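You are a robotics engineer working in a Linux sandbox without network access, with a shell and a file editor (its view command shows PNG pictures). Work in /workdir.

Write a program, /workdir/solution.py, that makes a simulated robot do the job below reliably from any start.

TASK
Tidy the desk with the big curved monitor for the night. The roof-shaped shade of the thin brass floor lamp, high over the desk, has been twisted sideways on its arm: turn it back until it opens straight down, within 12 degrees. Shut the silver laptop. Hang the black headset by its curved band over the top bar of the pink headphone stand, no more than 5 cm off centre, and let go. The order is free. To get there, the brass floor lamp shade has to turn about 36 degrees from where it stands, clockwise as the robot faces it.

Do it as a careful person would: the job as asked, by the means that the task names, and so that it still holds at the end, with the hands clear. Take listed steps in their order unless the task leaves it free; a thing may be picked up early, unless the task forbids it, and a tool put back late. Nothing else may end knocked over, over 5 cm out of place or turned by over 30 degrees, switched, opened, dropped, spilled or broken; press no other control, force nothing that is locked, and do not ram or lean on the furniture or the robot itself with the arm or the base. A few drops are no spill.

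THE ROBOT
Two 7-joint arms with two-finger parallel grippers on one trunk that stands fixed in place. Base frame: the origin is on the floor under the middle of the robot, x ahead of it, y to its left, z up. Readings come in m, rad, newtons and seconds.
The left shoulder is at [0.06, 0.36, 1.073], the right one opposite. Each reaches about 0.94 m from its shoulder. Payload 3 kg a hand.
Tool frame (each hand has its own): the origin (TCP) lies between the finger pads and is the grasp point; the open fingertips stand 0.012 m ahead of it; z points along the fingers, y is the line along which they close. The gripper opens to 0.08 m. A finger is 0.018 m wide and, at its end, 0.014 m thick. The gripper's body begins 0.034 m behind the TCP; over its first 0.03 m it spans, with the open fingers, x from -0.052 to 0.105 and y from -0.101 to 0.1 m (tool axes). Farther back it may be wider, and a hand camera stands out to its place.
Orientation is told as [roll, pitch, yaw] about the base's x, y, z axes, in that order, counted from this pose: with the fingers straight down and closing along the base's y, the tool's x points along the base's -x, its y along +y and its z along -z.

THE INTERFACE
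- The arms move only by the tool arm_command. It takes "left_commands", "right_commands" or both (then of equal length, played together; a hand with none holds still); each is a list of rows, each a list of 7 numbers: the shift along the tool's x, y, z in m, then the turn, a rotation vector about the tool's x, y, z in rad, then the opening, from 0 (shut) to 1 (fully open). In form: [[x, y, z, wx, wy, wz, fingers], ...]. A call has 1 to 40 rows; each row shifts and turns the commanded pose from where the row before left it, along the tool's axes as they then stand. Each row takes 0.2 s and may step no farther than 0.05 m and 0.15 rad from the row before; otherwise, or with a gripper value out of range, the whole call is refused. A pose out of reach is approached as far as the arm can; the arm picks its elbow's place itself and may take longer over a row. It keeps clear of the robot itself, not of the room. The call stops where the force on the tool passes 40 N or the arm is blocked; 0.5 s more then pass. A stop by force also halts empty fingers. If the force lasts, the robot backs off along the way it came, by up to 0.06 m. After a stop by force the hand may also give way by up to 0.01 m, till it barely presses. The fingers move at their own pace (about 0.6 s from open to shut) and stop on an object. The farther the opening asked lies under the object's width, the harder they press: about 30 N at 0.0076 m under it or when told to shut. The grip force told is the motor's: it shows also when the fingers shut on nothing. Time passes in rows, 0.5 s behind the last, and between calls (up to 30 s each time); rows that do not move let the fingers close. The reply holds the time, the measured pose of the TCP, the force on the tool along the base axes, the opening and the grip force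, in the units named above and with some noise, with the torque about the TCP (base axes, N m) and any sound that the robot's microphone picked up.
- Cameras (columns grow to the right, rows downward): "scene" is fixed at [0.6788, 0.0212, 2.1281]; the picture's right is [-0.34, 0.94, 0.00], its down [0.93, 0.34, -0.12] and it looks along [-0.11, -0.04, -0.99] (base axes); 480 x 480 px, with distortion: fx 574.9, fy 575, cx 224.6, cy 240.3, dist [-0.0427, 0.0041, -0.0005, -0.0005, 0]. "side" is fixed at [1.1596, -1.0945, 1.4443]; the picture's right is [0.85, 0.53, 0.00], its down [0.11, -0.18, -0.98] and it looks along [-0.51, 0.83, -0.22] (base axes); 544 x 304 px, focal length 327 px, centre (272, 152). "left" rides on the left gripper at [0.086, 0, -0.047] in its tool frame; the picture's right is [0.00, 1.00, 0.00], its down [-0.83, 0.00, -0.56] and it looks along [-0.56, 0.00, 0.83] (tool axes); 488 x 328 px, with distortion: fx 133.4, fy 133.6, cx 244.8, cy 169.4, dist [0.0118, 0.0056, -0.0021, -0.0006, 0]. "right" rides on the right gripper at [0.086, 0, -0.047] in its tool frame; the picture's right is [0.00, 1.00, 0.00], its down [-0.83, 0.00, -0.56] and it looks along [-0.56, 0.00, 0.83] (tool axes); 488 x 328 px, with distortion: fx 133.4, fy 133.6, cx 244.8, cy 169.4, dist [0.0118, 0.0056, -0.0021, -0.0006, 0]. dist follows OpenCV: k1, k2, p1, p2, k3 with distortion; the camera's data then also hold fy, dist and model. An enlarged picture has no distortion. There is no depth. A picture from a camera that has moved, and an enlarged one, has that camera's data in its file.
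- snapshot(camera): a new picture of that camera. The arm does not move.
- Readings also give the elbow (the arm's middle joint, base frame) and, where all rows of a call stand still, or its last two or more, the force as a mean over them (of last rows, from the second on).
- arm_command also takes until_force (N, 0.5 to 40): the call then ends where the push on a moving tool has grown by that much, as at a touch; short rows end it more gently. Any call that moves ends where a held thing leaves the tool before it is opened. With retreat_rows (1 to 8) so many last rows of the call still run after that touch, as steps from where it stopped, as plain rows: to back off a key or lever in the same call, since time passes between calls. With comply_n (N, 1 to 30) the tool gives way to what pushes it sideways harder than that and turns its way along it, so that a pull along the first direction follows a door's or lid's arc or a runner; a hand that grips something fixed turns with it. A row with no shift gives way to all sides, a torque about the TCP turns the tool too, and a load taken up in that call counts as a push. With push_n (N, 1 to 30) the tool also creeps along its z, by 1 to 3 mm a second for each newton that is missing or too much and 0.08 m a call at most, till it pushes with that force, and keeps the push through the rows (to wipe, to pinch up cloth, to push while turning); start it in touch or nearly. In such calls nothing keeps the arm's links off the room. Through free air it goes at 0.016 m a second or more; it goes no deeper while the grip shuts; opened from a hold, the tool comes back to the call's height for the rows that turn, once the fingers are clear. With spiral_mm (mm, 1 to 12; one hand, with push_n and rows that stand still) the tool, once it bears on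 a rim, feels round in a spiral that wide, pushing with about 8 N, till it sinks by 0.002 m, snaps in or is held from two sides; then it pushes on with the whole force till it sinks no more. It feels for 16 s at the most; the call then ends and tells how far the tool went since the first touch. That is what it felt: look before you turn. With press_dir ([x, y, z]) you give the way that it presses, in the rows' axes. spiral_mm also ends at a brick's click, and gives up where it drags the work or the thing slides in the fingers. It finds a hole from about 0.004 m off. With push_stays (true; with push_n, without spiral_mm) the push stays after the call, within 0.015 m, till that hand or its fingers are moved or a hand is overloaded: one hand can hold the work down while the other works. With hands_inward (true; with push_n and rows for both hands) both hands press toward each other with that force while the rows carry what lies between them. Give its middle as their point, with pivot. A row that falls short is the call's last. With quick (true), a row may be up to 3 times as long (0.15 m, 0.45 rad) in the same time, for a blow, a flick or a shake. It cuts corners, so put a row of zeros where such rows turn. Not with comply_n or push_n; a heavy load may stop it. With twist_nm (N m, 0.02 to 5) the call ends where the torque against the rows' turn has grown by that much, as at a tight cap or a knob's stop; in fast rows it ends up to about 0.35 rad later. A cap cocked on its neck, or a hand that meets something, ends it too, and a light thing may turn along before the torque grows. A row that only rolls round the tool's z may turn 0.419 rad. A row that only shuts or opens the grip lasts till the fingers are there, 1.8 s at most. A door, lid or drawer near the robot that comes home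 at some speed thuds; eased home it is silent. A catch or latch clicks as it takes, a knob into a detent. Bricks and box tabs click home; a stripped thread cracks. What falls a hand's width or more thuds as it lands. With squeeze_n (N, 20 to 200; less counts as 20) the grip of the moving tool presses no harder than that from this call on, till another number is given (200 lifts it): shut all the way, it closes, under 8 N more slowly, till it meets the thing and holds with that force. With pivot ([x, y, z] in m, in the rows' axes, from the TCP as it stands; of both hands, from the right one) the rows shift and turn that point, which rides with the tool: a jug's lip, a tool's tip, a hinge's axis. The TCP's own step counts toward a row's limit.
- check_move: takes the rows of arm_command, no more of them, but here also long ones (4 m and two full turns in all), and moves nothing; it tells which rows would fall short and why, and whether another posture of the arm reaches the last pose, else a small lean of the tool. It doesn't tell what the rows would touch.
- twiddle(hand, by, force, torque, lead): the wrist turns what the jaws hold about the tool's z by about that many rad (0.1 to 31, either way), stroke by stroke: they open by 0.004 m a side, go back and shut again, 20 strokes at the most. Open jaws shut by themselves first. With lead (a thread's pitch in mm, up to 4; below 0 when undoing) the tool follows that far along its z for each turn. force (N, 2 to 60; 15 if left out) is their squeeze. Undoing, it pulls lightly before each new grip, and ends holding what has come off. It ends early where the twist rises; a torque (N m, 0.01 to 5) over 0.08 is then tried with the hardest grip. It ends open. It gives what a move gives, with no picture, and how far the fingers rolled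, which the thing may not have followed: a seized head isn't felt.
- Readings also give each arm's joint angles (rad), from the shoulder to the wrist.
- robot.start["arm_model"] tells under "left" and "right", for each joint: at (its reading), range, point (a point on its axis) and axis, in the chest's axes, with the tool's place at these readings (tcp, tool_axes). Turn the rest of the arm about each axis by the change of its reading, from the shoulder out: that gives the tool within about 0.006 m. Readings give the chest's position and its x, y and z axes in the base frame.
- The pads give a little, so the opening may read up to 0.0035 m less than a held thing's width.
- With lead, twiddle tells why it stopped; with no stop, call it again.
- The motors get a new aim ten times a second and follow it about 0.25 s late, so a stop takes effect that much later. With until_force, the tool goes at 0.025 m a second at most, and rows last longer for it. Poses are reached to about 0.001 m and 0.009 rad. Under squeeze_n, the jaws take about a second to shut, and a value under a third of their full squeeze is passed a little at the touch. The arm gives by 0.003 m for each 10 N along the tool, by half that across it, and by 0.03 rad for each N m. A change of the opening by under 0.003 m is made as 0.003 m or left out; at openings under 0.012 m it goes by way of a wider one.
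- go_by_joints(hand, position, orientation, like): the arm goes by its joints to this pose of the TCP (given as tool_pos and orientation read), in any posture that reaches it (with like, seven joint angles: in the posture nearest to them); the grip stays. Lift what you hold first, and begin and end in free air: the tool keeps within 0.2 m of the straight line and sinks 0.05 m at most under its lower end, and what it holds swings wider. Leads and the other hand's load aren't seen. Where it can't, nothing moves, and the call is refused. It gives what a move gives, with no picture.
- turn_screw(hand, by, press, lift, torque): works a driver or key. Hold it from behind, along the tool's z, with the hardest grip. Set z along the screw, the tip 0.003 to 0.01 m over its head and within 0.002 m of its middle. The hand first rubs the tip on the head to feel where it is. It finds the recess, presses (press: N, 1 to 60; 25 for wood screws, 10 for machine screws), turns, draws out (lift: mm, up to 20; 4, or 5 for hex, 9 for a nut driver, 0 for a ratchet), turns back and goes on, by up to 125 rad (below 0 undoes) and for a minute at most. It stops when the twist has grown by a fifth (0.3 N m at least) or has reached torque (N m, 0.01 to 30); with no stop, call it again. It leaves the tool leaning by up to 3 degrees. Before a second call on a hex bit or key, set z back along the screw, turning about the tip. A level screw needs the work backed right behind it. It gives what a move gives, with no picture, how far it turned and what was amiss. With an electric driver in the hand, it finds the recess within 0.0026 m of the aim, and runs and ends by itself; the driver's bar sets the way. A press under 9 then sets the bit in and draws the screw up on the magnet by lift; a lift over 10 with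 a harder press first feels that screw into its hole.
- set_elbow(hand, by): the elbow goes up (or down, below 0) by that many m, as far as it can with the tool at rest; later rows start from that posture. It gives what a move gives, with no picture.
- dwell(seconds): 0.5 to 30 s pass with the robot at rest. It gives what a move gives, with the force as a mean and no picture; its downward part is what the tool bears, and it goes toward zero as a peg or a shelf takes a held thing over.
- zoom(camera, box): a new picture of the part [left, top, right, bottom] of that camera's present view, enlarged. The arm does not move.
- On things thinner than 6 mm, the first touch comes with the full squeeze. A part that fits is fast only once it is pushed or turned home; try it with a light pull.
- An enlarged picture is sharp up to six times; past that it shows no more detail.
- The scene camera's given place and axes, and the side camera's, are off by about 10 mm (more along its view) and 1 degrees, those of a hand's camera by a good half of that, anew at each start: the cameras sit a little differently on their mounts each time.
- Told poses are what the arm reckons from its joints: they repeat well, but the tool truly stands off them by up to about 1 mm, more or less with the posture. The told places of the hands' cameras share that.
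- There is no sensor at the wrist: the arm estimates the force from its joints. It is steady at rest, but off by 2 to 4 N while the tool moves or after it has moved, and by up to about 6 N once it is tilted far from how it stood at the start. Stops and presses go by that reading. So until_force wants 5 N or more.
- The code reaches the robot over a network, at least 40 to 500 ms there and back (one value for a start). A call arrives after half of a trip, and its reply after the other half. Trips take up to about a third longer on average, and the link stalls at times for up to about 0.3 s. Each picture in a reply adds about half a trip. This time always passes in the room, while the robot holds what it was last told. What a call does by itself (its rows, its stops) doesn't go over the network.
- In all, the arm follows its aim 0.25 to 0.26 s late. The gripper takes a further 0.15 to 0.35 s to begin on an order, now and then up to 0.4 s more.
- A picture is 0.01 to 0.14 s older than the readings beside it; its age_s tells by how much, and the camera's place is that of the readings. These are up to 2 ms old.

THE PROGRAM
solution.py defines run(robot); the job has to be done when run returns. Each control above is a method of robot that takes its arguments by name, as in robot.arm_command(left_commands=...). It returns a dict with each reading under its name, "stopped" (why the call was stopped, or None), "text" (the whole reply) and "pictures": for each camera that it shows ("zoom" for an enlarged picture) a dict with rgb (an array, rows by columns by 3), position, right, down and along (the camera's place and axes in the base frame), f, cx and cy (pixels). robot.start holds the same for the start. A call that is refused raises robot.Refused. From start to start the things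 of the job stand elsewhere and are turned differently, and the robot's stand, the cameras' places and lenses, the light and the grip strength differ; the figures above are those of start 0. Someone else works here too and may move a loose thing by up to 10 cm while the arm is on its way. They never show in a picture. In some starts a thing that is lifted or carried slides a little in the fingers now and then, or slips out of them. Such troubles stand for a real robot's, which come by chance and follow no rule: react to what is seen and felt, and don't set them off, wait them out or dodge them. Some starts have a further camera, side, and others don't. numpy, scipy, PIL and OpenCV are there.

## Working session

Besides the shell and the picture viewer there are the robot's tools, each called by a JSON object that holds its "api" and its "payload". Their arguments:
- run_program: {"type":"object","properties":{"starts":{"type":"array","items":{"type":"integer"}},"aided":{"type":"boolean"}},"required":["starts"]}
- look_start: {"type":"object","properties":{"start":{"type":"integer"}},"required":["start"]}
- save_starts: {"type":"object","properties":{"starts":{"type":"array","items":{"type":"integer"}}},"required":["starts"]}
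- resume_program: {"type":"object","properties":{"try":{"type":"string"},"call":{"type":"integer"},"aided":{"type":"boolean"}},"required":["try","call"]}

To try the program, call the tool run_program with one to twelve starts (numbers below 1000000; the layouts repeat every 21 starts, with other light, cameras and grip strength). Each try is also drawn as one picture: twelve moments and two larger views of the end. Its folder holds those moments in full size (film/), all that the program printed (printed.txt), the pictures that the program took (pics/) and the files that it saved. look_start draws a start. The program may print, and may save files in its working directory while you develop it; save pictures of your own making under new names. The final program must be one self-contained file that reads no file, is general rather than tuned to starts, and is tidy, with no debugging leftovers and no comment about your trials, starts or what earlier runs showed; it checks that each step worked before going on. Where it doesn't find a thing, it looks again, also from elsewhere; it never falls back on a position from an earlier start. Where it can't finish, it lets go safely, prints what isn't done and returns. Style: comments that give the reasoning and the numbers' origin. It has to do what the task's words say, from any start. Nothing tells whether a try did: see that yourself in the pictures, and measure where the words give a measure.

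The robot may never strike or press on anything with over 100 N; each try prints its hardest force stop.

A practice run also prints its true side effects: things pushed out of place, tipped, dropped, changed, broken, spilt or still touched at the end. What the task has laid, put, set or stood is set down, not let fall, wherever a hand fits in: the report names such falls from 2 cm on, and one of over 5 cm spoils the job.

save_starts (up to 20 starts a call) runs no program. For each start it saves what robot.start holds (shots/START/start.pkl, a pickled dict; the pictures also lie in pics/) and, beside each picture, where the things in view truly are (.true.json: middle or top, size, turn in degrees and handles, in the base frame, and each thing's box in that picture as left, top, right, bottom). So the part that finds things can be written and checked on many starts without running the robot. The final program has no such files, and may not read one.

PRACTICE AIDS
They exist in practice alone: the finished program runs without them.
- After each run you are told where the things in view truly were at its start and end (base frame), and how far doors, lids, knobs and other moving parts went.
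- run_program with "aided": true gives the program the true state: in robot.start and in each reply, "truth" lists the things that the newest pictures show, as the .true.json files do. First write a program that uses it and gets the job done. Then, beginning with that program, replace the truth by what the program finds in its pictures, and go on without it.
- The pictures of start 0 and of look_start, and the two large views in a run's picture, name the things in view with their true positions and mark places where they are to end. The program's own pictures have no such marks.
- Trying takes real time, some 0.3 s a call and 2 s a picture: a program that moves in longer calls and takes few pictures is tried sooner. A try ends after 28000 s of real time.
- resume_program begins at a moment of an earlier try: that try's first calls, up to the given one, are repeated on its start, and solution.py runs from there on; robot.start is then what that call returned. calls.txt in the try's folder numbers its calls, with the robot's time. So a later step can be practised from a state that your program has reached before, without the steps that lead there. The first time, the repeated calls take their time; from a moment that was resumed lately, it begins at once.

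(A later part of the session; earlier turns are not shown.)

```bash
cd /workdir && sed -n 330,521p src/p3_job.py; cat src/dev_tail.py; cat x_drop.py
```

```text
    def step_aside(self):
        """Take the headset sideways out of the stand's way, if need be."""
        _, y, z = self.on_site(self.headset)
        _, room, height, _ = self.ROUTE[0]
        if abs(y) < room - 0.005:
            # Near the stand the cups have to clear its foot, and the band its bar.
            raised = shift(z=max(0.0, height - z) if abs(y) < 0.1 else 0.0) @ self.arm.tool
            aside = self.site[:3, 1] * (self.side_of(self.headset) * room - y)
            self.arm.go(raised, shift(*aside) @ raised, step=0.01)

    def lift(self):
        """Bring the headset off the desk and clear of the stand, sitting well in the fingers."""
        for _ in range(4):
            headset = self.headset
            # It leans away from the stand if close by, else chiefly away from the desk's front edge.
            close = np.linalg.norm(self.on_site(headset)[:2]) < 0.12
            safe = self.site[:3, 1] * self.side_of(headset) * 0.1 + [0.0 if close else 1.0, 0, 0]
            roll = np.copysign(self.LEAN, safe @ turn(yaw=headset[YAW]) @ [0, -1, 0])
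            leaning = self.tool_for(frame_of(rolled(headset, roll)))
            self.arm.go(leaning, shift(z=0.016) @ leaning, step=0.01)
            self.check_hold([self.arm])
            self.step_aside()
            if self.well_held():
                return
            self.regrip()
        raise Trouble('the band sits badly in the fingers')

    def carry(self):
        """From station to station, going on only when headset and stand are where they should be."""
        arms, station = [self.arm, self.helper], 0
        self.lift()
        for _ in range(15):
            x, beside, z, lean = self.ROUTE[station]
            side = self.side_of(self.headset)
            self.arm.go(*[self.at_stand(x, side * beside, z, roll)
                          for roll in (self.headset[ROLL], -side * lean)], step=0.005)
            if station == 0:
                self.rig.face(self.helper, self.stand[:3] + [0, -0.07, 0.11], 72, 60, 0.48)
            slide = self.check_hold(arms)
            if station < len(self.ROUTE) - 1 and self.check_stand(arms) > 0.005:
                self.step_aside()
                station = 0
            elif station == 0 and not self.well_held():
                self.regrip()
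                self.lift()
            elif slide < 0.004:
                station += 1
                if station == len(self.ROUTE):
                    return
        raise Trouble('the headset keeps sliding in the fingers')

    def check_stand(self, arms):
        """See where the stand now is; tells how far it has been moved."""
        before = self.stand
        try:
            self.stand = self.rig.confirm(STAND, [before], arms)
        except NotSeen:
            views = [arm.look(corners(STAND, before), margin=0.13) for arm in arms]
            span = steps(-0.12, 0.12, STAND.grain)
            guesses = [before + pose_of(yaw=rad(yaw)) for yaw in range(-180, 180, 30)]
            rough = self.rig.eyes.search(STAND, guesses, views, grid(span, span, [0]))
            self.stand = self.rig.confirm(STAND, [rough.pose], arms)
        return np.linalg.norm(self.stand[:3] - before[:3])

    def hook_on(self):
        """Lower the band until the bar bears it, and let go; tells where the headset is."""
        self.arm.go(self.at_stand(*self.HUNG + 0.008 * UP), step=0.005)
        self.arm.move(self.at_stand(*self.HUNG - 0.006 * UP), step=0.002, until_force=6)
        headset = self.headset
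        self.arm.grip(self.CAGE)    # it settles between the fingers before they leave
        self.arm.grip(0.05)
        self.arm.go(shift(z=0.07) @ self.arm.tool, step=0.02)
        self.helper.go(tool_frame(*LOOKOUTS[0][1]), exact=False)
        return headset


# ---------------------------------------------------------------- the laptop

class LaptopJob:
    """Shuts the laptop with the right hand."""

    KINDS = [(thing, [pose_of(z=DESK + 0.016, yaw=rad(yaw), lid=rad(lid))
                      for yaw in range(-72, 73, 8) for lid in lids])
             for thing, lids in ((LAPTOP, (80, 92, 104, 116, 128)), (COVER, (0, 20, 40)))]
    SIGHTS = [(-30, 42, 0.46), (0, 52, 0.46), (35, 32, 0.46)]
    COVER_SIGHTS = [(40, 30, 0.42), (-20, 35, 0.42)]
    # Pushed from behind, an upright lid would shove the laptop over the desk. From
    # this angle on, the push goes mostly into the desk.
    TIPPED = rad(52)
    SHUT = rad(1.5)     # the fit gives the angle to half a degree

    def __init__(self, rig):
        self.rig, self.arm = rig, rig.right
        self.laptop = None  # kept between tries, as a half shut lid is hard to find from afar

    def do(self):
        if self.laptop is None or self.laptop[LID] > self.TIPPED + rad(18):
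            self.laptop = self.rig.locate(self.KINDS, DESK_SPACE, self.arm, self.SIGHTS)
        if self.laptop[LID] > self.TIPPED + rad(18):
            self.tip_lid()
        laptop, self.laptop = self.laptop, None
        if laptop[LID] > self.SHUT:
            self.press_lid(laptop)
        self.laptop = self.rig.measure(COVER, laptop, self.arm, self.COVER_SIGHTS)
        if self.laptop[LID] > self.SHUT:
            raise Trouble(f'the lid is still {np.degrees(self.laptop[LID]):.0f} degrees open')

    def lid_angle(self, laptop):
        """The angle at which the fingertips stand over the hinge."""
        x, _, z, _ = np.linalg.inv(frame_of(laptop)) @ self.arm.tool @ [0, 0, 0.012, 1]
        return np.arctan2(z, -x)

    def tip_lid(self):
        """Take the lid by the middle of its top edge and swing it forward."""
        arm, laptop = self.arm, self.laptop

        def on_lid(lid, radius, lead):
            # The pads give enough for the hand to lead the lid, which spares the arm's reach.
            return (frame_of(laptop) @ spin(pitch=lid) @ shift(-radius, 0, COVER_HEIGHT / 2)
                    @ spin(pitch=-lead - np.pi / 2) @ tool_frame(0, 0, 0, yaw=rad(90)))

        arm.opening = 0.04
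        above = on_lid(laptop[LID], 0.26, rad(14))      # the lid is 0.222 m long
        arm.go(shift(-0.06, 0, 0.06) @ above, above)
        try:
            laptop = self.laptop = self.rig.confirm(LAPTOP, [laptop], [arm])
            arm.go(on_lid(laptop[LID], 0.212, rad(8)), step=0.015, until_force=12)
            arm.grip(0, squeeze_n=200)
            if not 0.003 < arm.gap < 0.012:     # the lid reads 0.007
                raise Trouble('the fingers missed the lid')
            # Bearing down along the lid keeps the laptop from sliding or rearing up.
            arm.play([[0] * 6] * 3, push_n=20)
            arm.move(*[on_lid(lid, 0.212, rad(8) * (lid / self.TIPPED - 1))
                       for lid in np.linspace(laptop[LID], self.TIPPED, 53)[1:]], push_n=20)
            laptop[LID] = self.lid_angle(laptop)
        finally:
            arm.let_go(back=0.05)
        if laptop[LID] > self.TIPPED + rad(18):
            raise Trouble('the lid did not come along')

    def press_lid(self, laptop):
        """Push the lid home from above with the shut fingertips."""
        arm, start = self.arm, laptop[LID]

        def on_cover(lid, gap=0.0):
            # The fingers are 0.012 m long and about as thick; they touch 0.02 to 0.03 m from the edge.
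            tip = frame_of(laptop) @ spin(pitch=lid) @ [-0.19 - 0.016 * lid, 0, COVER_HEIGHT + gap, 1]
            return tool_frame(*tip[:3] + 0.012 * (turn(yaw=laptop[YAW])[:, 0] * np.sin(lid) + UP),
                              yaw=laptop[YAW] + np.pi / 2)

        arm.opening = 0
        arm.go(shift(z=0.04) @ on_cover(start, 0.03), on_cover(start, 0.015))
        try:
            if start > rad(5):
                arm.go(*[on_cover(lid) for lid in np.linspace(start, rad(4), 17)], exact=False)
            # At 5 mm a second it comes home without a thud; the touch ends the move.
            arm.move(on_cover(0, -0.012), step=0.001, until_force=18)
            laptop[LID] = max(0.0, self.lid_angle(laptop) - COVER_HEIGHT / 0.19)
        finally:
            arm.move(shift(z=0.12) @ arm.tool)
            arm.opening = FULL_GAP


# ------------------------------------------------------------------- the job

TRIES = 8


def attempt(name, step, rig):
    """Do a step and rest the arms. Each try begins by looking, so it takes things as they are."""
    for _ in range(TRIES):
        try:
            step()
            rig.rest()
            return True
        except Trouble as trouble:
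            print(f'{name}: {trouble}')
    return False


def run(robot):
    rig = Rig(robot)
    lamp, headset, laptop = LampJob(rig), HeadsetJob(rig), LaptopJob(rig)
    attempt('Looking for the lamp', lamp.spot, rig)
    # The headset stands where the hand that shuts the laptop needs room, so it goes first.
    # The lamp goes last, when the things on the desk have shown how the cameras sit.
    jobs = {'Hanging the headset': headset, 'Shutting the laptop': laptop, 'Levelling the shade': lamp}
    undone = [name for name, job in jobs.items() if not attempt(name, job.do, rig)]
    if headset.hung is not None and not attempt('Checking the headset', headset.do, rig):
        undone.append('Hanging the headset')
    attempt('Resting the arms', rig.rest, rig)
    print('Not done: ' + '; '.join(undone) if undone else 'Done.')


# ======================= DEV ONLY: logging against the truth =======================
import pickle, builtins, time as _time, traceback
np.set_printoptions(precision=4, suppress=True, linewidth=220)
_log = open('log.txt', 'w'); _T = {}; _dump = []; _R = {}
def log(*a): builtins.print(*a, file=_log, flush=True)
def print(*a): log('PRINT', *a); builtins.print(*a)
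def true_pose(name):
    if name == 'lamp shade' and 'brass floor lamp shade' in _T:
        t = _T['brass floor lamp shade']; return pose_of(*(np.array(t['pivot']) - [0.196, 0, 0]), rad(t['now']))
    if name == 'headphone stand' and name in _T:
        t = _T[name]; return pose_of(*t['centre'][:2], t['foot_top_z'][0] + 0.001, 0, 0, rad(t['yaw'] + 90)) + pose_of(0.0024)
    if name == 'headset' and name in _T:
        t = _T[name]; return pose_of(*t['centre'][:2], t['centre'][2] - 0.051, rad(t['tilt']), 0, rad(t['yaw'] + 90))
    if 'laptop' in name and 'silver laptop lid' in _T:
        t = _T['silver laptop lid']; return pose_of(*t['pivot'], 0, 0, -np.arctan2(t['axis'][0], t['axis'][1]), rad(t['now']))
def err(name, pose):
    t = true_pose(name)
    if t is None: return pose.round(3).tolist()
    e = pose - t
    if name == 'headset':
        e[:3] = (frame_of(pose) @ [0, 0, 0.051, 1])[:3] - _T[name]['centre']; e[YAW] = wrap(e[YAW], -np.pi / 2, np.pi); e[ROLL] = pose[ROLL]
    return (e * [1000, 1000, 1000, 57.3, 57.3, 57.3, 57.3]).round(1).tolist(), ('tilt', _T[name]['tilt']) if name == 'headset' else ''
class Spy:
    def __init__(s, robot):
        s._r = robot; s.start = robot.start; s.Refused = robot.Refused; s.n = 0; s.note(robot.start)
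        if 'left' not in s.start.get('pictures', {}) or 'left_tool_pos' not in s.start:
            s.start = dict(robot.dwell(seconds=0.5)); s.note(s.start)
            s.start['pictures'] = {h: robot.snapshot(camera=h)['pictures'][h] for h in HANDS}
    def note(s, r):
        for t in r.get('truth', []):
            old = _T.get(t['name'])
            if old and np.linalg.norm(np.array(old['centre']) - t['centre']) > 0.0025 and t['name'] in ('headset','headphone stand','silver laptop','desk calendar'): log('    truth', t['name'], old['centre'], '->', t['centre'], t.get('yaw'), t.get('tilt'))
            _T[t['name']] = t
    def __getattr__(s, k):
        f = getattr(s._r, k)
        def call(**kw):
            r = f(**kw); s.n += 1; s.note(r)
            if k in ('arm_command', 'go_by_joints'):
                h = 'left' if 'left_commands' in kw or kw.get('hand') == 'left' else 'right'
                log('  #%d' % s.n, h[0].upper(), len(kw.get(h + '_commands', [])), {a: b for a, b in kw.items() if 'commands' not in a}, 't', r['time'], r[h + '_tool_pos'], np.degrees(r[h + '_orientation']).round().tolist(), 'F', r[h + '_contact_force'], 'gap', r[h + '_finger_gap'], 'q', np.round(r[h + '_joint angles'], 1).tolist(), 'E', np.round(r[h + '_elbow'], 2).tolist(), (r['stopped'] or '')[:90], [l[:150] for l in r['text'].split('\n') if 'sound' in l.lower() or 'heard' in l.lower() or 'short' in l.lower()] or '')
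            return r
        return call
_fit, _search, _go, _vinit, _run = Eyes.best_fit, Eyes.search, Arm.go, View.__init__, run
def tname(thing): return [k for k, v in globals().items() if v is thing and k.isupper()][0]
def vinit(self, picture, hand): _vinit(self, picture, hand); self.hand = hand; self.n = _R['spy'].n
_U = [1000, 1000, 1000, 57.3, 57.3, 57.3, 57.3]
def fit(self, thing, guesses, views):
    m = (self.mounts.copy(), self.doubt.copy()); f = _fit(self, thing, guesses, views); guess = guesses[0]; learn = True; reach = 0
    if not _R.get('in'):
        log('FIT', tname(thing), [v.n for v in views], f.support.round(2), 'err', *err(thing.name, f.pose), 'moved', ((f.pose - guess) * _U).round(1).tolist(), *(['mounts', (f.mounts * 1000).round(1).tolist()] if learn else []))
        _dump.append(dict(kind='fit', name=thing.name, T=tname(thing), guess=guess.copy(), views=[(v.n, v.hand) for v in views], reach=reach, learn=learn, mounts=m, pose=f.pose.copy(), support=f.support, truth=true_pose(thing.name)))
    return f
def search(self, thing, guesses, views, offsets=np.zeros((1, 3))):
    _R['in'] = 1; t = _time.process_time(); m = (self.mounts.copy(), self.doubt.copy()); f = _search(self, thing, guesses, views, offsets); _R['in'] = 0
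    log('SEARCH' if len(offsets) > 1 else 'CONFIRM', tname(thing), [v.n for v in views], f.support.round(2), 'err', *err(thing.name, f.pose), 'pose', (f.pose * _U).round(1).tolist(), '%.1fs' % (_time.process_time() - t))
    _dump.append(dict(kind='search' if len(offsets) > 1 else 'confirm', name=thing.name, T=tname(thing), guesses=guesses, offsets=offsets, views=[(v.n, v.hand) for v in views], mounts=m, pose=f.pose.copy(), support=f.support, truth=true_pose(thing.name)))
    return f
def go(self, *goals, **kw):
    try: _go(self, *goals, **kw)
    finally:
        d, a = apart(self.tool, goals[-1])
        if d > 0.003 or a > 0.02: log('    SHORT %.4f %.3f' % (d, a))
Eyes.best_fit, Eyes.search, Arm.go, View.__init__ = fit, search, go, vinit
def run(robot):
    _R['spy'] = Spy(robot)
    try: _run(_R['spy'])
    except Exception: log(traceback.format_exc()); raise
    finally: pickle.dump(_dump, open('dump.pkl', 'wb'))


# practice only: let the headset fall somewhere on its route, then go on with the real program
import zlib
_carry, _state = HeadsetJob.carry, {}
def carry(self):
    if _state.get('done'): return _carry(self)
    _state['done'] = 1
    rng = np.random.default_rng(zlib.crc32(self.arm.lens['rgb'].tobytes()) + SALT)
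    self.lift()
    a = self.headset
    b, c = [pose_from(self.site @ shift(x, -d, z)) for x, d, z, _ in self.ROUTE[:2]]
    t = rng.uniform(*RANGE)
    p = a + (b - a) * t if t < 1 else b + (c - b) * (t - 1)
    toward = abs(p[YAW]) > rad(15) or rng.random() < TOWARD
    p[ROLL] = rad(rng.uniform(4, 16)) * (np.sign(a[ROLL]) if abs(p[YAW]) > rad(15) else -1 if toward else 1)
    if t > 1: self.arm.go(self.tool_for(frame_of(b)), step=0.02)
    self.arm.go(self.tool_for(frame_of(p)), step=0.02)
    self.arm.grip(0.07); self.arm.play([[0] * 6] * 6)
    h = _T['headset']
    raise Trouble('PRACTICE DROP t=%.2f at %s yaw %.0f roll %.0f -> %s tilt %s' % (t, self.on_site(p).round(3), np.degrees(p[YAW]), np.degrees(p[ROLL]), h['centre'], h['tilt']))
HeadsetJob.carry = carry
LaptopJob.do = LampJob.do = lambda self: None
SALT, RANGE, TOWARD = 0, (0, 2.2), 0.75
```

```bash
cd /workdir && cat src/p1_vision.py
```

```text
"""Tidy the desk: level the lamp's shade, hang the headset, shut the laptop.

Things are found by matching the outline of a simple model to the pictures of
the two hand cameras. The same fits also measure how each camera really sits on
its mount, which brings the told error of about 6 mm down to about 1 mm.

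Lengths are in metres, angles in radians unless a name or comment says degrees.
The models' dimensions were measured on the things themselves.
"""
import itertools
from collections import namedtuple

import cv2
import numpy as np
from scipy.ndimage import map_coordinates
from scipy.spatial.transform import Rotation

rad = np.radians
UP = np.array([0.0, 0.0, 1.0])
DESK = 0.72     # height of the desk's top; a first guess that the fits refine


class Trouble(Exception):
    """A step went wrong; the text says how."""


class NotSeen(Trouble):
    """The pictures don't show a thing where it was expected."""


# ------------------------------------------------------------------ geometry

# A pose is an array of these seven numbers; LID only counts for the laptop.
X, Y, Z, ROLL, PITCH, YAW, LID = range(7)


def pose_of(x=0.0, y=0.0, z=0.0, roll=0.0, pitch=0.0, yaw=0.0, lid=0.0):
    return np.array([x, y, z, roll, pitch, yaw, lid], float)


def turn(roll=0.0, pitch=0.0, yaw=0.0):
    return Rotation.from_euler('xyz', [roll, pitch, yaw]).as_matrix()


def frame(place, axes):
    """The 4 x 4 matrix of a frame with that origin and those axes (columns)."""
    matrix = np.eye(4)
    matrix[:3, :3], matrix[:3, 3] = axes, place
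    return matrix


def shift(x=0.0, y=0.0, z=0.0):
    return frame([x, y, z], np.eye(3))


def spin(roll=0.0, pitch=0.0, yaw=0.0):
    return frame([0, 0, 0], turn(roll, pitch, yaw))


def frame_of(pose):
    return frame(pose[:3], turn(*pose[ROLL:LID]))


def pose_from(matrix):
    angles = Rotation.from_matrix(matrix[:3, :3]).as_euler('xyz')
    return pose_of(*matrix[:3, 3], *angles)


def seen_from(first, second):
    """The second frame in the first frame's own coordinates."""
    return np.linalg.inv(first) @ second


def apart(first, second):
    """Distance and angle between two frames."""
    step = seen_from(first, second)
    return np.linalg.norm(step[:3, 3]), Rotation.from_matrix(step[:3, :3]).magnitude()


def wrap(angle, low, period=2 * np.pi):
    return (angle - low) % period + low


FINGERS_DOWN = spin(pitch=np.pi)    # the tool's axes at orientation [0, 0, 0]


# -------------------------------------------------------------------- models
# A model is a list of convex parts, each given by its corner points.

def box(xs, ys, zs):
    return np.array(list(itertools.product(xs, ys, zs)), float)


def lathe(profile, sides=24):
    """A body of revolution about z from its (radius, z) pairs."""
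    angles = np.arange(sides) * 2 * np.pi / sides
    return np.array([[r * np.cos(a), r * np.sin(a), z] for r, z in profile for a in angles])


def rounded_box(half, radius):
    ways = np.array([w for w in itertools.product((0, 1), repeat=3) if any(w)], float)
    ways /= np.linalg.norm(ways, axis=1, keepdims=True)
    corner = np.array(half) - radius + radius * ways
    return np.vstack([sign * corner for sign in box(*[(-1, 1)] * 3)])


RIDGE = np.array([0.0034, 0.0358])      # (y, z) of the upper edge of the shade's left plate
EAVES = np.array([0.0541, -0.0101])     # and of its lower edge


def shade_parts():
    """Origin: the turning axis at the open front end; x runs to the lamp's arm."""
    length, socket_radius, socket_length = 0.191, 0.0228, 0.0745
    plates = [np.array([[x, side * (y + out), z + out]
                        for x in (0, length) for y, z in (RIDGE, EAVES) for out in (-0.0007, 0.0007)])
              for side in (-1, 1)]
    gable = np.array([[length, side * y, z] for y, z in (RIDGE, EAVES) for side in (-1, 1)])
    socket = lathe([(socket_radius, length), (socket_radius, length + socket_length)])[:, [2, 0, 1]]
    return plates + [gable, socket]


def stand_parts():
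    """Origin: under the middle of the foot; the top bar rises along x by 28 degrees."""
    foot = lathe([(0.0507, 0), (0.0527, 0.002), (0.0527, 0.008), (0.0507, 0.010)])
    post = lathe([(0.0054, 0.010), (0.0054, 0.168)], 12) + [0.011, 0, 0]
    bar = rounded_box([0.0377, 0.0144, 0.0035], 0.002) @ turn(pitch=rad(-28)).T + [-0.0131, 0, 0.1614]
    return [part @ turn(pitch=rad(-1.4)).T for part in (foot, post, bar)]   # it leans a little


CUP_RADIUS = 0.042
BAND_RADIUS = 0.0077                    # the band is a round tube
BAND_CENTRE, BAND_WIDE, BAND_HIGH = 0.0535, 0.077, 0.0813   # its middle line is half an ellipse


def band_point(x):
    """The point of the band's middle line that lies x beside its top."""
    return np.array([x, 0, BAND_CENTRE + BAND_HIGH * np.sqrt(1 - (x / BAND_WIDE) ** 2)])


def headset_parts():
    """Origin: midway between the cups; x runs through both, z to the top of the band."""
    half_thick, edge = 0.017, 0.010
    profile = [(CUP_RADIUS - edge + edge * np.cos(a), side * (half_thick - edge + edge * np.sin(a)))
               for side in (-1, 1) for a in np.linspace(0, np.pi / 2, 4)]
    cups = [lathe(profile)[:, [2, 0, 1]] + [side * 0.065, 0, 0] for side in (-1, 1)]
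    circle = lathe([(BAND_RADIUS, 0)], 12)
    rings = []
    for a in np.linspace(0, np.pi, 13):
        middle = np.array([BAND_WIDE * np.cos(a), 0, BAND_CENTRE + BAND_HIGH * np.sin(a)])
        outward = np.array([BAND_HIGH * np.cos(a), 0, BAND_WIDE * np.sin(a)])
        rings.append(middle + circle[:, :1] * [0, 1, 0] + circle[:, 1:2] * outward / np.linalg.norm(outward))
    rings = [rings[0] - 0.017 * UP] + rings + [rings[-1] - 0.017 * UP]   # the ends enter the cups
    return cups + [np.vstack(pair) for pair in zip(rings, rings[1:])]


def open_laptop_parts(lid):
    """Origin: the middle of the hinge; x points to the rear. The screen and the field of keys."""
    screen = box((-0.213, -0.014), (-0.1546, 0.1546), (0.0007,)) @ turn(pitch=lid).T
    keys = box((-0.141, -0.0344), (-0.1405, 0.1405), (-0.0028,))
    return [screen, keys]


COVER_HEIGHT = 0.006    # the lid's outside lies that far from the hinge's axis


def cover_parts(lid):
    """The same laptop once its screen is hidden: the outside of its lid."""
    return [box((-0.2225, -0.001), (-0.1613, 0.1613), (COVER_HEIGHT,)) @ turn(pitch=lid).T]


# The colour tests work on the logarithms of red, green and blue, so that the
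# strength of the light drops out of their differences.

def pinkness(r, g, b):
    return 3 * (r - g - 0.8 * np.abs(g - b))    # wood is reddish too, but lacks blue


def brassiness(r, g, b):
    return np.clip(np.minimum(g - b, 3 * (r - g) + 0.2), 0, 0.7)    # yellow, but not leaf green


def darkness(r, g, b):
    return -np.clip((r + g + b) / 3, 3.2, 5.2)  # all below level 25 is black, above 180 light


def silveriness(r, g, b):
    return b - r + 0.5 * g  # bluer and lighter than the wood


def rigid(parts):
    return lambda lid: parts


# parts(lid) gives the model. An edge counts where colour() drops by contrast.
# grain is the step of the search grid. spread is the prior doubt about each
# number of the pose: small for what the desk fixes, such as the height.
Thing = namedtuple('Thing', 'name parts colour contrast grain spread')

SHADE = Thing('lamp shade', rigid(shade_parts()), brassiness, 0.12, 0.016,
              pose_of(0.03, 0.03, 0.03, 0.5, 0.003, 0.1))
STAND = Thing('headphone stand', rigid(stand_parts()), pinkness, 0.08, 0.008,
              pose_of(0.03, 0.03, 0.001, 0.005, 0.005, 0.3))
HEADSET = Thing('headset', rigid(headset_parts()), darkness, 0.15, 0.008,
                pose_of(0.03, 0.03, 0.001, 0.1, 0.005, 0.3))
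LOOSE_HEADSET = HEADSET._replace(spread=pose_of(0.02, 0.02, 0.01, 0.2, 0.1, 0.2))   # held, hung or fallen
LAPTOP = Thing('laptop', open_laptop_parts, darkness, 0.15, 0.016,
               pose_of(0.03, 0.03, 0.001, 0, 0, 0.2, 0.3))
COVER = LAPTOP._replace(parts=cover_parts, colour=silveriness, contrast=0.1)


def corners(thing, pose):
    """All corner points of the model at that pose, in the base frame."""
    return np.vstack(thing.parts(pose[LID])) @ turn(*pose[ROLL:LID]).T + pose[:3]


def middle_of(thing, pose):
    points = corners(thing, pose)
    return (points.min(0) + points.max(0)) / 2


# -------------------------------------------------------------------- vision

HANDS = ('left', 'right')
# support is the share of the outline that was found, per view; mounts and doubt are as in Eyes.
Fit = namedtuple('Fit', 'thing pose support mounts doubt')


def camera_frame(picture):
    """The told frame of a camera: x to the right, y down, z along its view."""
    axes = np.array([picture['right'], picture['down'], picture['along']], float).T
    return frame(picture['position'], Rotation.from_matrix(axes).as_matrix())


class View:
    """An enlarged, and thus undistorted, picture from one hand's camera."""

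    def __init__(self, picture, hand):
        self.camera = camera_frame(picture)
        self.focal = picture['f']
        # The told centre counts from the picture's corner, arrays from the first pixel's middle.
        self.centre = np.array([picture['cx'], picture['cy']]) - 0.5
        self.size = np.array(picture['rgb'].shape[1::-1])
        self.slot = slice(6 * HANDS.index(hand), 6 * HANDS.index(hand) + 6)
        self.rgb = cv2.GaussianBlur(picture['rgb'].astype(np.float32), (0, 0), 0.7)

    def colour(self, thing):
        return thing.colour(*np.log(self.rgb + 8).transpose(2, 0, 1))   # the 8 tames grain in the dark

    def project(self, points, mounts):
        """Pixels of points, allowing for the camera's shift and turn on its mount."""
        error = mounts[self.slot]
        local = (points - self.camera[:3, 3]) @ self.camera[:3, :3] - error[:3]
        local = local @ cv2.Rodrigues(error[3:])[0]
        return self.focal * local[..., :2] / np.maximum(local[..., 2:], 0.01) + self.centre

    def pixels_per_metre(self, point):
        return self.focal / max((point - self.camera[:3, 3]) @ self.camera[:3, 2], 0.05)

    def holds(self, pixels):
        return ((pixels > 2) & (pixels < self.size - 3)).all(-1)


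class Outline:
    """Samples along a model's silhouette in one view, each tied to an edge of the model."""

    def __init__(self, thing, pose, view, mounts, spacing=4.0):
        pixels = view.project(corners(thing, pose), mounts)
        bounds = np.cumsum([0] + [len(part) for part in thing.parts(pose[LID])])
        covered = np.zeros(view.size[::-1], np.uint8)
        samples = []
        for low, high in zip(bounds, bounds[1:]):
            hull = low + cv2.convexHull(pixels[low:high].astype(np.float32), returnPoints=False).ravel()
            cv2.fillConvexPoly(covered, np.round(8 * pixels[hull]).astype(np.int32), 1, shift=3)
            following = np.roll(hull, -1)
            sides = pixels[following] - pixels[hull]
            lengths = np.linalg.norm(sides, axis=1) + 1e-9
            run = np.r_[0, np.cumsum(lengths)]
            along = np.arange(spacing / 2, min(run[-1], 5000), spacing)
            side = np.searchsorted(run, along) - 1
            samples.append((hull[side], following[side], ((along - run[side]) / lengths[side])[:, None],
                            sides[side][:, ::-1] * [1, -1] / lengths[side, None]))
        self.first, self.second, self.share, self.normals = map(np.concatenate, zip(*samples))
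        # Samples that lie on another part are not on the silhouette.
        spots = self.between(pixels)
        outside = np.round(spots + 2.5 * self.normals).astype(int).clip(0, view.size - 1)
        self.keep(view.holds(spots) & (covered[outside[:, 1], outside[:, 0]] == 0))
        self.pixels = self.between(pixels)

    def between(self, values):
        return values[self.first] * (1 - self.share) + values[self.second] * self.share

    def keep(self, chosen):
        self.first, self.second = self.first[chosen], self.second[chosen]
        self.share, self.normals = self.share[chosen], self.normals[chosen]


def nearest_edges(colour, outline, reach):
    """Offset (pixels, outward) and strength of the best drop of colour across each sample."""
    # Wide windows at long reach overlook thin lines, such as those between the keys.
    window = int(max(3, reach * 0.8))
    count = int(2 * reach) + 1
    offsets = np.arange(-count - window, count + window + 1) / 2
    spots = outline.pixels[:, None] + offsets[:, None] * outline.normals[:, None]
    values = map_coordinates(colour, [spots[..., 1], spots[..., 0]], order=1, mode='nearest')
    sums = np.c_[np.zeros(len(values)), np.cumsum(values, 1)]
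    at = np.arange(window, len(offsets) - window)
    drop = (sums[:, at] - sums[:, at - window] - sums[:, at + window + 1] + sums[:, at + 1]) / window
    offsets = offsets[at]
    best = 1 + (drop * (1 - 0.4 * (offsets / reach) ** 2))[:, 1:-1].argmax(1)   # near edges first
    before, peak, after = (drop[np.arange(len(best)), best + k] for k in (-1, 0, 1))
    fraction = np.clip((after - before) / np.maximum(4 * peak - 2 * before - 2 * after, 1e-6), -1, 1)
    return offsets[best] + fraction / 2, peak


class Eyes:
    """Finds and measures things in views, and learns the cameras' mounts on the way."""

    def __init__(self):
        self.mounts = np.zeros(12)      # per hand: shift and turn of the camera, in its own axes
        self.doubt = np.diag(([0.005, 0.005, 0.01] + [0.008] * 3) * 2) ** 2   # their told size

    def fit(self, thing, guess, views, reach):
        """Pull the model from the guess onto the edges that lie within reach of its outline."""
        colours = [view.colour(thing) for view in views]
        prior = np.r_[guess, self.mounts]
        stiffness = np.zeros((19, 19))
        stiffness[:7, :7] = np.diag(1 / np.maximum(thing.spread, 1e-6) ** 2)
        stiffness[7:, 7:] = np.linalg.inv(self.doubt)
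        state = prior.copy()
        reaches = [reach * 0.7 ** k for k in range(12) if reach * 0.7 ** k > 0.002] + [0.002] * 2
        for reach in reaches:
            matches = [self.match(thing, state, view, colour, reach) for view, colour in zip(views, colours)]
            for _ in range(2):
                normal, pull = stiffness.copy(), stiffness @ (prior - state)
                for misses, weigh, _ in matches:
                    miss = misses(state)
                    slopes = np.array([(misses(state + 1e-5 * axis) - miss) / 1e-5 for axis in np.eye(19)])
                    normal += slopes * weigh(miss) @ slopes.T
                    pull -= slopes * weigh(miss) @ miss
                state += np.linalg.solve(normal, pull)
        support = np.array([self.match(thing, state, view, colour, 0.004)[2]
                            for view, colour in zip(views, colours)])
        return Fit(thing, state[:7], support, state[7:], np.linalg.inv(normal)[7:, 7:])

    def best_fit(self, thing, guesses, views):
        """A long reach pulls in from afar but may end on a shadow, so each guess also gets a short one."""
        fits = [self.fit(thing, guess, views, grains * thing.grain) for guess in guesses for grains in (2, 0.7)]
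        return max(fits, key=lambda fit: fit.support.mean())

    def learn(self, fit):
        """Keep what a fit says of the mounts. Models' errors don't average out, so some doubt stays."""
        self.mounts = fit.mounts
        self.doubt = fit.doubt + np.diag(([0.0004] * 3 + [0.001] * 3) * 2) ** 2

    @staticmethod
    def match(thing, state, view, colour, reach):
        """Pair the outline with edges: their misses for any state, their weights, and the support."""
        scale = view.pixels_per_metre(middle_of(thing, state[:7]))
        reach = max(2.0, reach * scale)
        outline = Outline(thing, state[:7], view, state[7:])
        offsets, strengths = nearest_edges(colour, outline, reach)
        found = strengths > thing.contrast
        support = np.sum(found & (np.abs(offsets) < max(1.2, 0.0018 * scale))) / max(len(found), 30)
        edges = (outline.pixels + offsets[:, None] * outline.normals)[found]
        outline.keep(found)

        def misses(state):
            pixels = outline.between(view.project(corners(thing, state[:7]), state[7:]))
            return ((pixels - edges) * outline.normals).sum(1)

        def weigh(miss):
            # Cauchy weights ignore stray edges. Neighbours err alike, so that a
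            # whole view counts as no more than 40 independent samples.
            noise = max(0.7, reach / 4)
            return min(1, 40 / max(len(miss), 1)) / (noise ** 2 + miss ** 2)

        return misses, weigh, support

    def search(self, thing, guesses, views, offsets=np.zeros((1, 3))):
        """Try each guess at each offset, and fit those whose outlines follow the colour best."""
        slopes = []
        for view in views:
            # So blurred, an edge is still felt from the nearest node of the grid.
            blur = max(1.0, 0.6 * thing.grain * view.pixels_per_metre(np.mean(guesses, 0)[:3]))
            smooth = cv2.GaussianBlur(view.colour(thing), (0, 0), blur)
            slopes.append(np.dstack(np.gradient(smooth)[::-1]) * blur / thing.contrast)
        ranked = []
        for guess in guesses:
            points, scores = corners(thing, guess), np.zeros(len(offsets))
            for view, slope in zip(views, slopes):
                outline = Outline(thing, guess, view, self.mounts)
                outline.keep(slice(None, None, 1 + len(outline.share) // 60))
                pixels = view.project(outline.between(points) + offsets[:, None], self.mounts)
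                cells = np.round(pixels).astype(int).clip(0, view.size - 1)
                drops = -(slope[cells[..., 1], cells[..., 0]] * outline.normals).sum(-1)
                scores += (np.tanh(drops) * view.holds(pixels)).sum(1) / max(len(outline.share), 30)
            ranked.append((scores.max(), guess + pose_of(*offsets[scores.argmax()])))
        ranked.sort(key=lambda entry: -entry[0])
        return self.best_fit(thing, [pose for _, pose in ranked[:4]], views)
```

```bash
cd /workdir && ls runs/022_start44 && cut -c1-260 runs/022_start44/log.txt | sed -E 's/\.0\b//g; s/, / /g' | awk '/PRACTICE/{f=1} f' | head -75
```

```text
calls.txt
dump.pkl
film
film.png
log.txt
pics
printed.txt
solution.py
PRINT Hanging the headset: PRACTICE DROP t=1.33 at [-0.018 -0.107  0.072] yaw 0 roll -10 -> [0.456 0.091 0.807] tilt 23
  #39 L 12 {} t 64.4 [0.3002 0.2209 1.3495] [-0 0 0] F [0 -1 -1.4] gap 0.0798 q [0.4 -0.7 0 2 0 1.9 0.5] E [-0.08 0.42 1.36]  
SEARCH STAND [40 41] [0.75 0.75] err [-1.1 -2 0.4 0.1 0.2 3.6 0]  pose [479.3 168 721.4 0.1 0.2 3.6 0] 1.7s
  #42 L 8 {} t 69 [0.3861 0.1028 1.0765] [0 -11 35] F [-1.1 0.3 -0.1] gap 0.0798 q [0.2 -0.5 0.5 2.5 0 1 1.3] E [-0.03 0.34 1.39]  
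  #44 L 5 {} t 71 [0.4182 0.1685 1.0924] [-0 0 -0] F [0.1 -1.6 -0.2] gap 0.0798 q [0.3 -0.5 0.1 2.5 0.1 1.1 0.4] E [-0 0.37 1.39]  
  #46 L 9 {} t 73.8 [0.4438 0.2636 1.0595] [0 -11 -70] F [0.5 -0.3 -0.5] gap 0.0798 q [0.5 -0.5 -0.3 2.6 -0 0.9 -1] E [-0.01 0.43 1.38]  
FIT STAND [43 45 47] [0.91 0.98 0.87] err [0.7 -0.9 -0.1 0.1 0 -0.8 0]  moved [1.7 1.1 -0.4 0 -0.2 -4.4 0] mounts [-2.9 3.6 7.8 2.3 -5 0.5 0 0 0 0 0 0]
  #48 L 9 {} t 76.8 [0.301 0.2194 1.3507] [0 -0 0] F [-0.1 0.1 -1.5] gap 0.0798 q [0.2 -0.8 0.2 2 0.1 1.9 0.4] E [-0.09 0.38 1.36]  
SEARCH HEADSET [49 50] [0.44 0.55] err [1.9 15 5 9.5 -0 -2 0] ('tilt' 23) pose [457.7 97.5 761.8 9.5 -0 179 0] 3.9s
SEARCH LOOSE_HEADSET [49 50] [0.81 0.87] err [4.4 -1.6 -5.4 22.5 0.8 0.7 0] ('tilt' 23) pose [461.7 69.9 754.5 22.5 0.8 181.7 0] 25.6s
  #51 L 8 {} t 109.2 [0.3999 0.077 1.1001] [0 2 -0] F [0.1 0.8 0] gap 0.0798 q [0.2 -0.4 0.4 2.3 0.2 1.2 0.5] E [0.01 0.34 1.4]  
  #53 L 9 {} t 112 [0.4415 0.133 1.1004] [-0 2 -70] F [-2 -0.2 -0.7] gap 0.0798 q [0.3 -0.3 0.2 2.3 0.1 1.2 -0.7] E [0.03 0.35 1.4]  
FIT LOOSE_HEADSET [52 54] [0.81 0.93] err [1.5 -0.6 -1.1 22.4 0.7 0 0] ('tilt' 23) moved [-3.3 1.1 4.2 -0.1 -0.1 -0.7 0] mounts [-3.2 3 7.5 2.8 -3.6 0.1 0 0 0 0 0 0]
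  #55 L 9 {} t 115 [0.2979 0.2193 1.3497] [0 -0 0] F [-0.1 0.3 -0.8] gap 0.0798 q [0.1 -0.8 0.2 2 0.2 1.9 0.3] E [-0.11 0.35 1.35]  
  #56 R 17 {} t 119.1 [0.3963 -0.0188 0.8669] [-0 -38 91] F [-0.7 -1.1 1.8] gap 0.06 q [2.5 -0.7 -1.9 2.7 -0 -0.1 -1.2] E [0.28 -0.43 1.31]  
  #57 R 1 {} t 120 [0.3959 -0.0164 0.8688] [-0 -38 91] F [-0.8 -0.5 1.6] gap 0.06 q [2.5 -0.6 -1.9 2.7 -0 -0.1 -1.1] E [0.28 -0.43 1.31]  
  #58 R 25 {'until_force': 8} t 125.8 [0.3935 0.057 0.774] [0 -38 91] F [0 -0.5 2.5] gap 0.06 q [2.9 -1.3 -1.9 2.2 1.3 -0.6 -2.6] E [0.38 -0.37 1.13]  
  #59 R 1 {'squeeze_n': 20} t 128.2 [0.3933 0.0569 0.774] [0 -38 91] F [-0.5 -0.2 2.5] gap 0.0342 q [2.9 -1.3 -1.9 2.2 1.3 -0.6 -2.6] E [0.38 -0.37 1.13]  
    truth headset [0.457 0.091 0.807] -> [0.45 0.014 0.807] 91 26
  #60 R 40 {'until_force': 15} t 136.9 [0.3856 -0.0221 0.7761] [0 -24 91] F [-3 1.3 3.3] gap 0.0342 q [2.9 -1.1 -1.9 2.3 1.6 -0.6 -2.8] E [0.36 -0.37 1.2]  
    truth headset [0.45 0.014 0.807] -> [0.445 -0.029 0.806] 91 22
  #61 R 32 {'until_force': 15} t 142.4 [0.3808 -0.0642 0.7717] [0 -18 91] F [-0.8 0.9 1] gap 0.0339 q [2.9 -1 -2 2.3 1.7 -0.6 -2.8] E [0.35 -0.37 1.23] stopped in row 24 (right hand): the force on the tool changed by as much as was as
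  #62 R 1 {} t 143.7 [0.3809 -0.0641 0.7717] [0 -18 91] F [-0.7 0.8 0.3] gap 0.0499 q [2.9 -1 -2 2.3 1.7 -0.6 -2.8] E [0.35 -0.37 1.23]  
  #63 R 8 {} t 146.1 [0.3817 -0.109 0.9047] [0 -19 91] F [-0.1 0.6 0.6] gap 0.0499 q [2.6 -0.6 -1.8 2.3 2.6 -0.6 -3.6] E [0.26 -0.4 1.33]  ['right hand out of reach approached as far as the arm can: row 8 (row 8: joint 6 7 at its end (1 i
  #64 R 14 {} t 147.5 [0.3772 -0.119 0.9184] [0 -18 87] F [-0.1 0.4 0.7] gap 0.08 q [2.5 -0.5 -1.8 2.3 2.6 -0.6 -3.6] E [0.24 -0.4 1.34]  ['right hand out of reach approached as far as the arm can: row 1 (row 1: joint 6 7 at its end (1 is
    SHORT 0.5318 1.547
  #65 R 14 {} t 148.4 [0.3746 -0.1241 0.925] [0 -18 86] F [-0.3 1.7 1.1] gap 0.08 q [2.4 -0.5 -1.7 2.3 2.7 -0.6 -3.6] E [0.23 -0.4 1.35]  ['right hand out of reach approached as far as the arm can: row 1 (row 1: joint 6 7 at its end (1 is
    SHORT 0.5232 1.522
  #68 R 14 {} t 149.8 [0.3726 -0.1383 0.947] [-1 -19 81] F [-0.1 -0.1 0.5] gap 0.08 q [2.2 -0.4 -1.6 2.4 2.7 -0.6 -3.6] E [0.21 -0.41 1.36]  ['right hand out of reach approached as far as the arm can: row 1 (row 1: joint 6 7 at its end (1
    SHORT 0.4970 1.448
SEARCH STAND [66 67] [0.64 0.86] err [0.1 1.5 0.4 0.1 -0 11.3 0]  pose [480.5 171.5 721.4 0.1 -0 11.3 0] 1.4s
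  #69 L 8 {} t 153.6 [0.3853 0.1064 1.0759] [0 -11 35] F [0.2 0.1 -0.2] gap 0.0798 q [-0.2 -0.6 0.8 2.5 0.3 1.1 1] E [-0.07 0.28 1.36]  
  #71 L 5 {} t 155.6 [0.4205 0.1712 1.0923] [-1 -0 -0] F [-1.5 -0.9 -0.6] gap 0.0798 q [-0.1 -0.5 0.5 2.5 0.3 1.1 0.3] E [-0.03 0.32 1.38]  
  #73 L 9 {} t 158.3 [0.4454 0.268 1.0598] [0 -11 -70] F [-1 1 -0.8] gap 0.0798 q [0.1 -0.5 0 2.6 0.2 0.9 -1.2] E [-0.02 0.37 1.39]  
FIT STAND [70 72 74] [1.   0.98 0.88] err [0.7 -0.8 -0.1 0.1 -0.2 -0.7 0]  moved [0.6 -2.3 -0.4 0 -0.2 -12 0] mounts [-3 3.3 7.7 2.4 -3.9 0.3 0 0 0 0 0 0]
  #75 L 9 {} t 161.4 [0.2999 0.2193 1.3501] [-0 -0 0] F [-0.9 -0.5 -1.9] gap 0.0798 q [-0.2 -0.8 0.3 2 0.3 1.9 0.2] E [-0.11 0.31 1.35]  
  #76 R 13 {} t 162.3 [0.3699 -0.1426 0.9532] [-1 -19 80] F [-0.2 0.2 0.4] gap 0.08 q [2.2 -0.4 -1.5 2.4 2.8 -0.6 -3.6] E [0.2 -0.41 1.36]  ['right hand out of reach approached as far as the arm can: row 1 (row 1: joint 6 7 at its end (1 
    SHORT 0.4892 1.420
  #77 R 13 {} t 163.2 [0.3679 -0.1477 0.9589] [-1 -19 78] F [-1 1 0.1] gap 0.08 q [2.1 -0.4 -1.5 2.4 2.8 -0.6 -3.6] E [0.19 -0.42 1.37]  ['right hand out of reach approached as far as the arm can: row 1 (row 1: joint 6 7 at its end (1
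    SHORT 0.4814 1.395
  #80 R 13 {} t 164.7 [0.3668 -0.1506 0.9614] [-1 -19 77] F [-0.2 0.9 1.3] gap 0.08 q [2.1 -0.4 -1.4 2.4 2.8 -0.6 -3.6] E [0.18 -0.42 1.37]  ['right hand out of reach approached as far as the arm can: row 1 (row 1: joint 5 6 7 at its end
    SHORT 0.4775 1.379
SEARCH HEADSET [78 79] [0.48 0.52] err [-4.4 4.9 6.4 -8.4 0 12.8 0] ('tilt' 22) pose [442.3 -31.3 761.9 -8.4 0 13.8 0] 3.3s
SEARCH LOOSE_HEADSET [78 79] [0.86 0.97] err [1.3 -0.9 -3.1 22.6 1.3 -0.3 0] ('tilt' 22) pose [447.6 -49.5 755.8 22.6 1.3 180.7 0] 23.1s
  #81 L 10 {} t 193.6 [0.3725 0.0044 1.143] [0 2 -0] F [-0.6 0.1 -0.3] gap 0.0798 q [-0.3 -0.5 1 2.1 0.4 1.4 0.5] E [-0.02 0.26 1.37]  ['left hand out of reach approached as far as the arm can: row 9 (row 9: the arm would meet the other 
    SHORT 0.0633 0.003
  #83 L 9 {} t 196.4 [0.4181 0.0336 1.097] [-0 -2 -70] F [-1.8 0.2 -0.6] gap 0.0798 q [-0.1 -0.3 0.8 2.2 0.3 1.1 -0.7] E [0.02 0.3 1.39]  
FIT LOOSE_HEADSET [82 84] [0.77 0.82] err [1.5 -1.2 -2.2 22.5 0.3 -0.5 0] ('tilt' 22) moved [-0.7 -0.2 0.9 -0.1 -1 -0.2 0] mounts [-2.7 3.2 7.7 2.9 -4.3 0.8 0 0 0 0 0 0]
  #85 L 8 {} t 199.2 [0.474 -0.0009 0.97] [0 -0 -8] F [-1 0.1 0.9] gap 0.036 q [-0.2 0.2 0.9 2.2 -0.2 0.8 0.7] E [0.18 0.32 1.37]  
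CONFIRM HEADSET [86] [0.89] err [0.3 -0.3 -1.9 -22.4 -0.2 -0.3 0] ('tilt' 22) pose [445.7 -48.7 756.9 -22.4 -0.2 0.7 0] 0.1s
  #87 L 3 {} t 200.8 [0.4736 0.0012 0.9293] [-0 0 -9] F [-0.9 -0.8 -0.2] gap 0.036 q [-0.1 0.3 0.9 2.2 -0.3 0.8 0.8] E [0.21 0.32 1.36]  
CONFIRM HEADSET [88] [0.94] err [0.3 -0.6 -1.7 -22.3 -0.2 -0.3 0] ('tilt' 22) pose [445.7 -48.9 757.1 -22.3 -0.2 0.7 0] 0.1s
  #89 L 15 {'until_force': 8} t 204.9 [0.4721 0.0003 0.8741] [-0 0 -9] F [-1 0.6 0.9] gap 0.036 q [-0.1 0.4 0.8 2.2 -0.5 0.7 0.9] E [0.25 0.31 1.34]  
  #90 L 1 {'squeeze_n': 200} t 206.2 [0.4722 0.0004 0.8741] [0 0 -9] F [-1.1 1 1.2] gap 0.0159 q [-0.1 0.4 0.8 2.2 -0.5 0.7 0.9] E [0.25 0.31 1.34]  
CONFIRM LOOSE_HEADSET [91] [0.89] err [-0.7 -0.8 -3.2 -22.5 -0.6 0.4 0] ('tilt' 22) pose [445.3 -49.4 755.7 -22.5 -0.6 1.4 0] 0.3s
    truth headset [0.445 -0.029 0.806] -> [0.448 -0.061 0.812] 92 9
  #92 L 18 {} t 209.4 [0.4745 -0.0479 0.8845] [16 3 -8] F [-1.4 4.9 18.2] gap 0.0159 q [0.2 0.6 0.7 1.9 -0.6 1.1 1] E [0.27 0.26 1.3]  ['left hand out of reach approached as far as the arm can: row 9 (row 9: the arm would meet the other 
  #93 L 8 {} t 210.3 [0.4745 -0.0479 0.8845] [16 3 -8] F [-1.2 4.7 18.1] gap 0.0159 q [0.2 0.6 0.7 1.9 -0.6 1.1 1] E [0.27 0.26 1.3]  ['left hand out of reach approached as far as the arm can: row 1 (row 1: the arm would meet the other a
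    SHORT 0.0541 0.316
  #94 L 1 {} t 211.2 [0.4745 -0.0479 0.8845] [16 3 -8] F [-1.1 4.5 17.2] gap 0.0159 q [0.2 0.6 0.7 1.9 -0.6 1.1 1] E [0.27 0.26 1.3]  ['left hand out of reach approached as far as the arm can: row 1 (row 1: the arm would meet the other a
  #95 L 1 {} t 212.1 [0.4745 -0.0479 0.8845] [16 3 -8] F [-1.5 4.2 17.7] gap 0.0159 q [0.2 0.6 0.7 1.9 -0.6 1.1 1] E [0.27 0.26 1.3]  ['left hand out of reach approached as far as the arm can: row 1 (row 1: the arm would meet the other a
    SHORT 0.0048 0.010
  #96 L 2 {'until_force': 6} t 213.3 [0.4745 -0.0474 0.8845] [16 3 -8] F [-0.6 0.3 1.7] gap 0.0159 q [0.2 0.6 0.7 1.9 -0.6 1.1 1] E [0.27 0.26 1.31] stopped in row 2 (left hand): the arm was blocked (hand on the other arm); the commanded 
  #97 L 1 {} t 214.9 [0.4748 -0.048 0.8842] [16 3 -8] F [-0.7 0.6 -0.4] gap 0.022 q [0.2 0.6 0.7 1.9 -0.6 1.1 1] E [0.27 0.26 1.3]  
    truth headset [0.448 -0.059 0.812] -> [0.448 -0.054 0.811] 92 13
  #98 L 1 {} t 216 [0.4747 -0.048 0.8842] [16 3 -8] F [-0.4 0.7 -0.1] gap 0.038 q [0.2 0.6 0.7 1.9 -0.6 1.1 1] E [0.27 0.26 1.3]  
  #99 L 5 {} t 216.9 [0.4747 -0.048 0.8842] [16 3 -8] F [-0.5 0.7 -0.2] gap 0.038 q [0.2 0.6 0.7 1.9 -0.6 1.1 1] E [0.27 0.26 1.3]  ['left hand out of reach approached as far as the arm can: row 1 (row 1: the arm would meet the other arm
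PRINT Hanging the headset: the left hand fell 0.054 m and 0.32 rad short
    truth headset [0.448 -0.054 0.811] -> [0.441 0.065 0.753] -84 100
  #100 L 15 {} t 218.3 [0.4742 -0.046 0.8883] [16 3 -8] F [-0.8 0.8 -0.5] gap 0.08 q [0.2 0.6 0.7 1.9 -0.6 1.1 1] E [0.26 0.26 1.31]  ['left hand out of reach approached as far as the arm can: row 1 (row 1: the arm would meet the other a
    SHORT 0.5606 0.318
  #101 R 12 {} t 219.2 [0.3656 -0.1539 0.9653] [-1 -19 76] F [0.2 1.8 0.6] gap 0.08 q [2 -0.4 -1.4 2.4 2.8 -0.6 -3.6] E [0.17 -0.42 1.37]  ['right hand out of reach approached as far as the arm can: row 1 (row 1: joint 5 6 7 at its end
    SHORT 0.4723 1.360
  #102 L 15 {} t 220.1 [0.4699 -0.0404 0.8969] [16 3 -8] F [-0.5 0.8 -1.1] gap 0.08 q [0.2 0.5 0.7 1.9 -0.5 1.1 1] E [0.26 0.26 1.32]  ['left hand out of reach approached as far as the arm can: row 1 (row 1: the arm would meet the other 
    SHORT 0.5495 0.319
```

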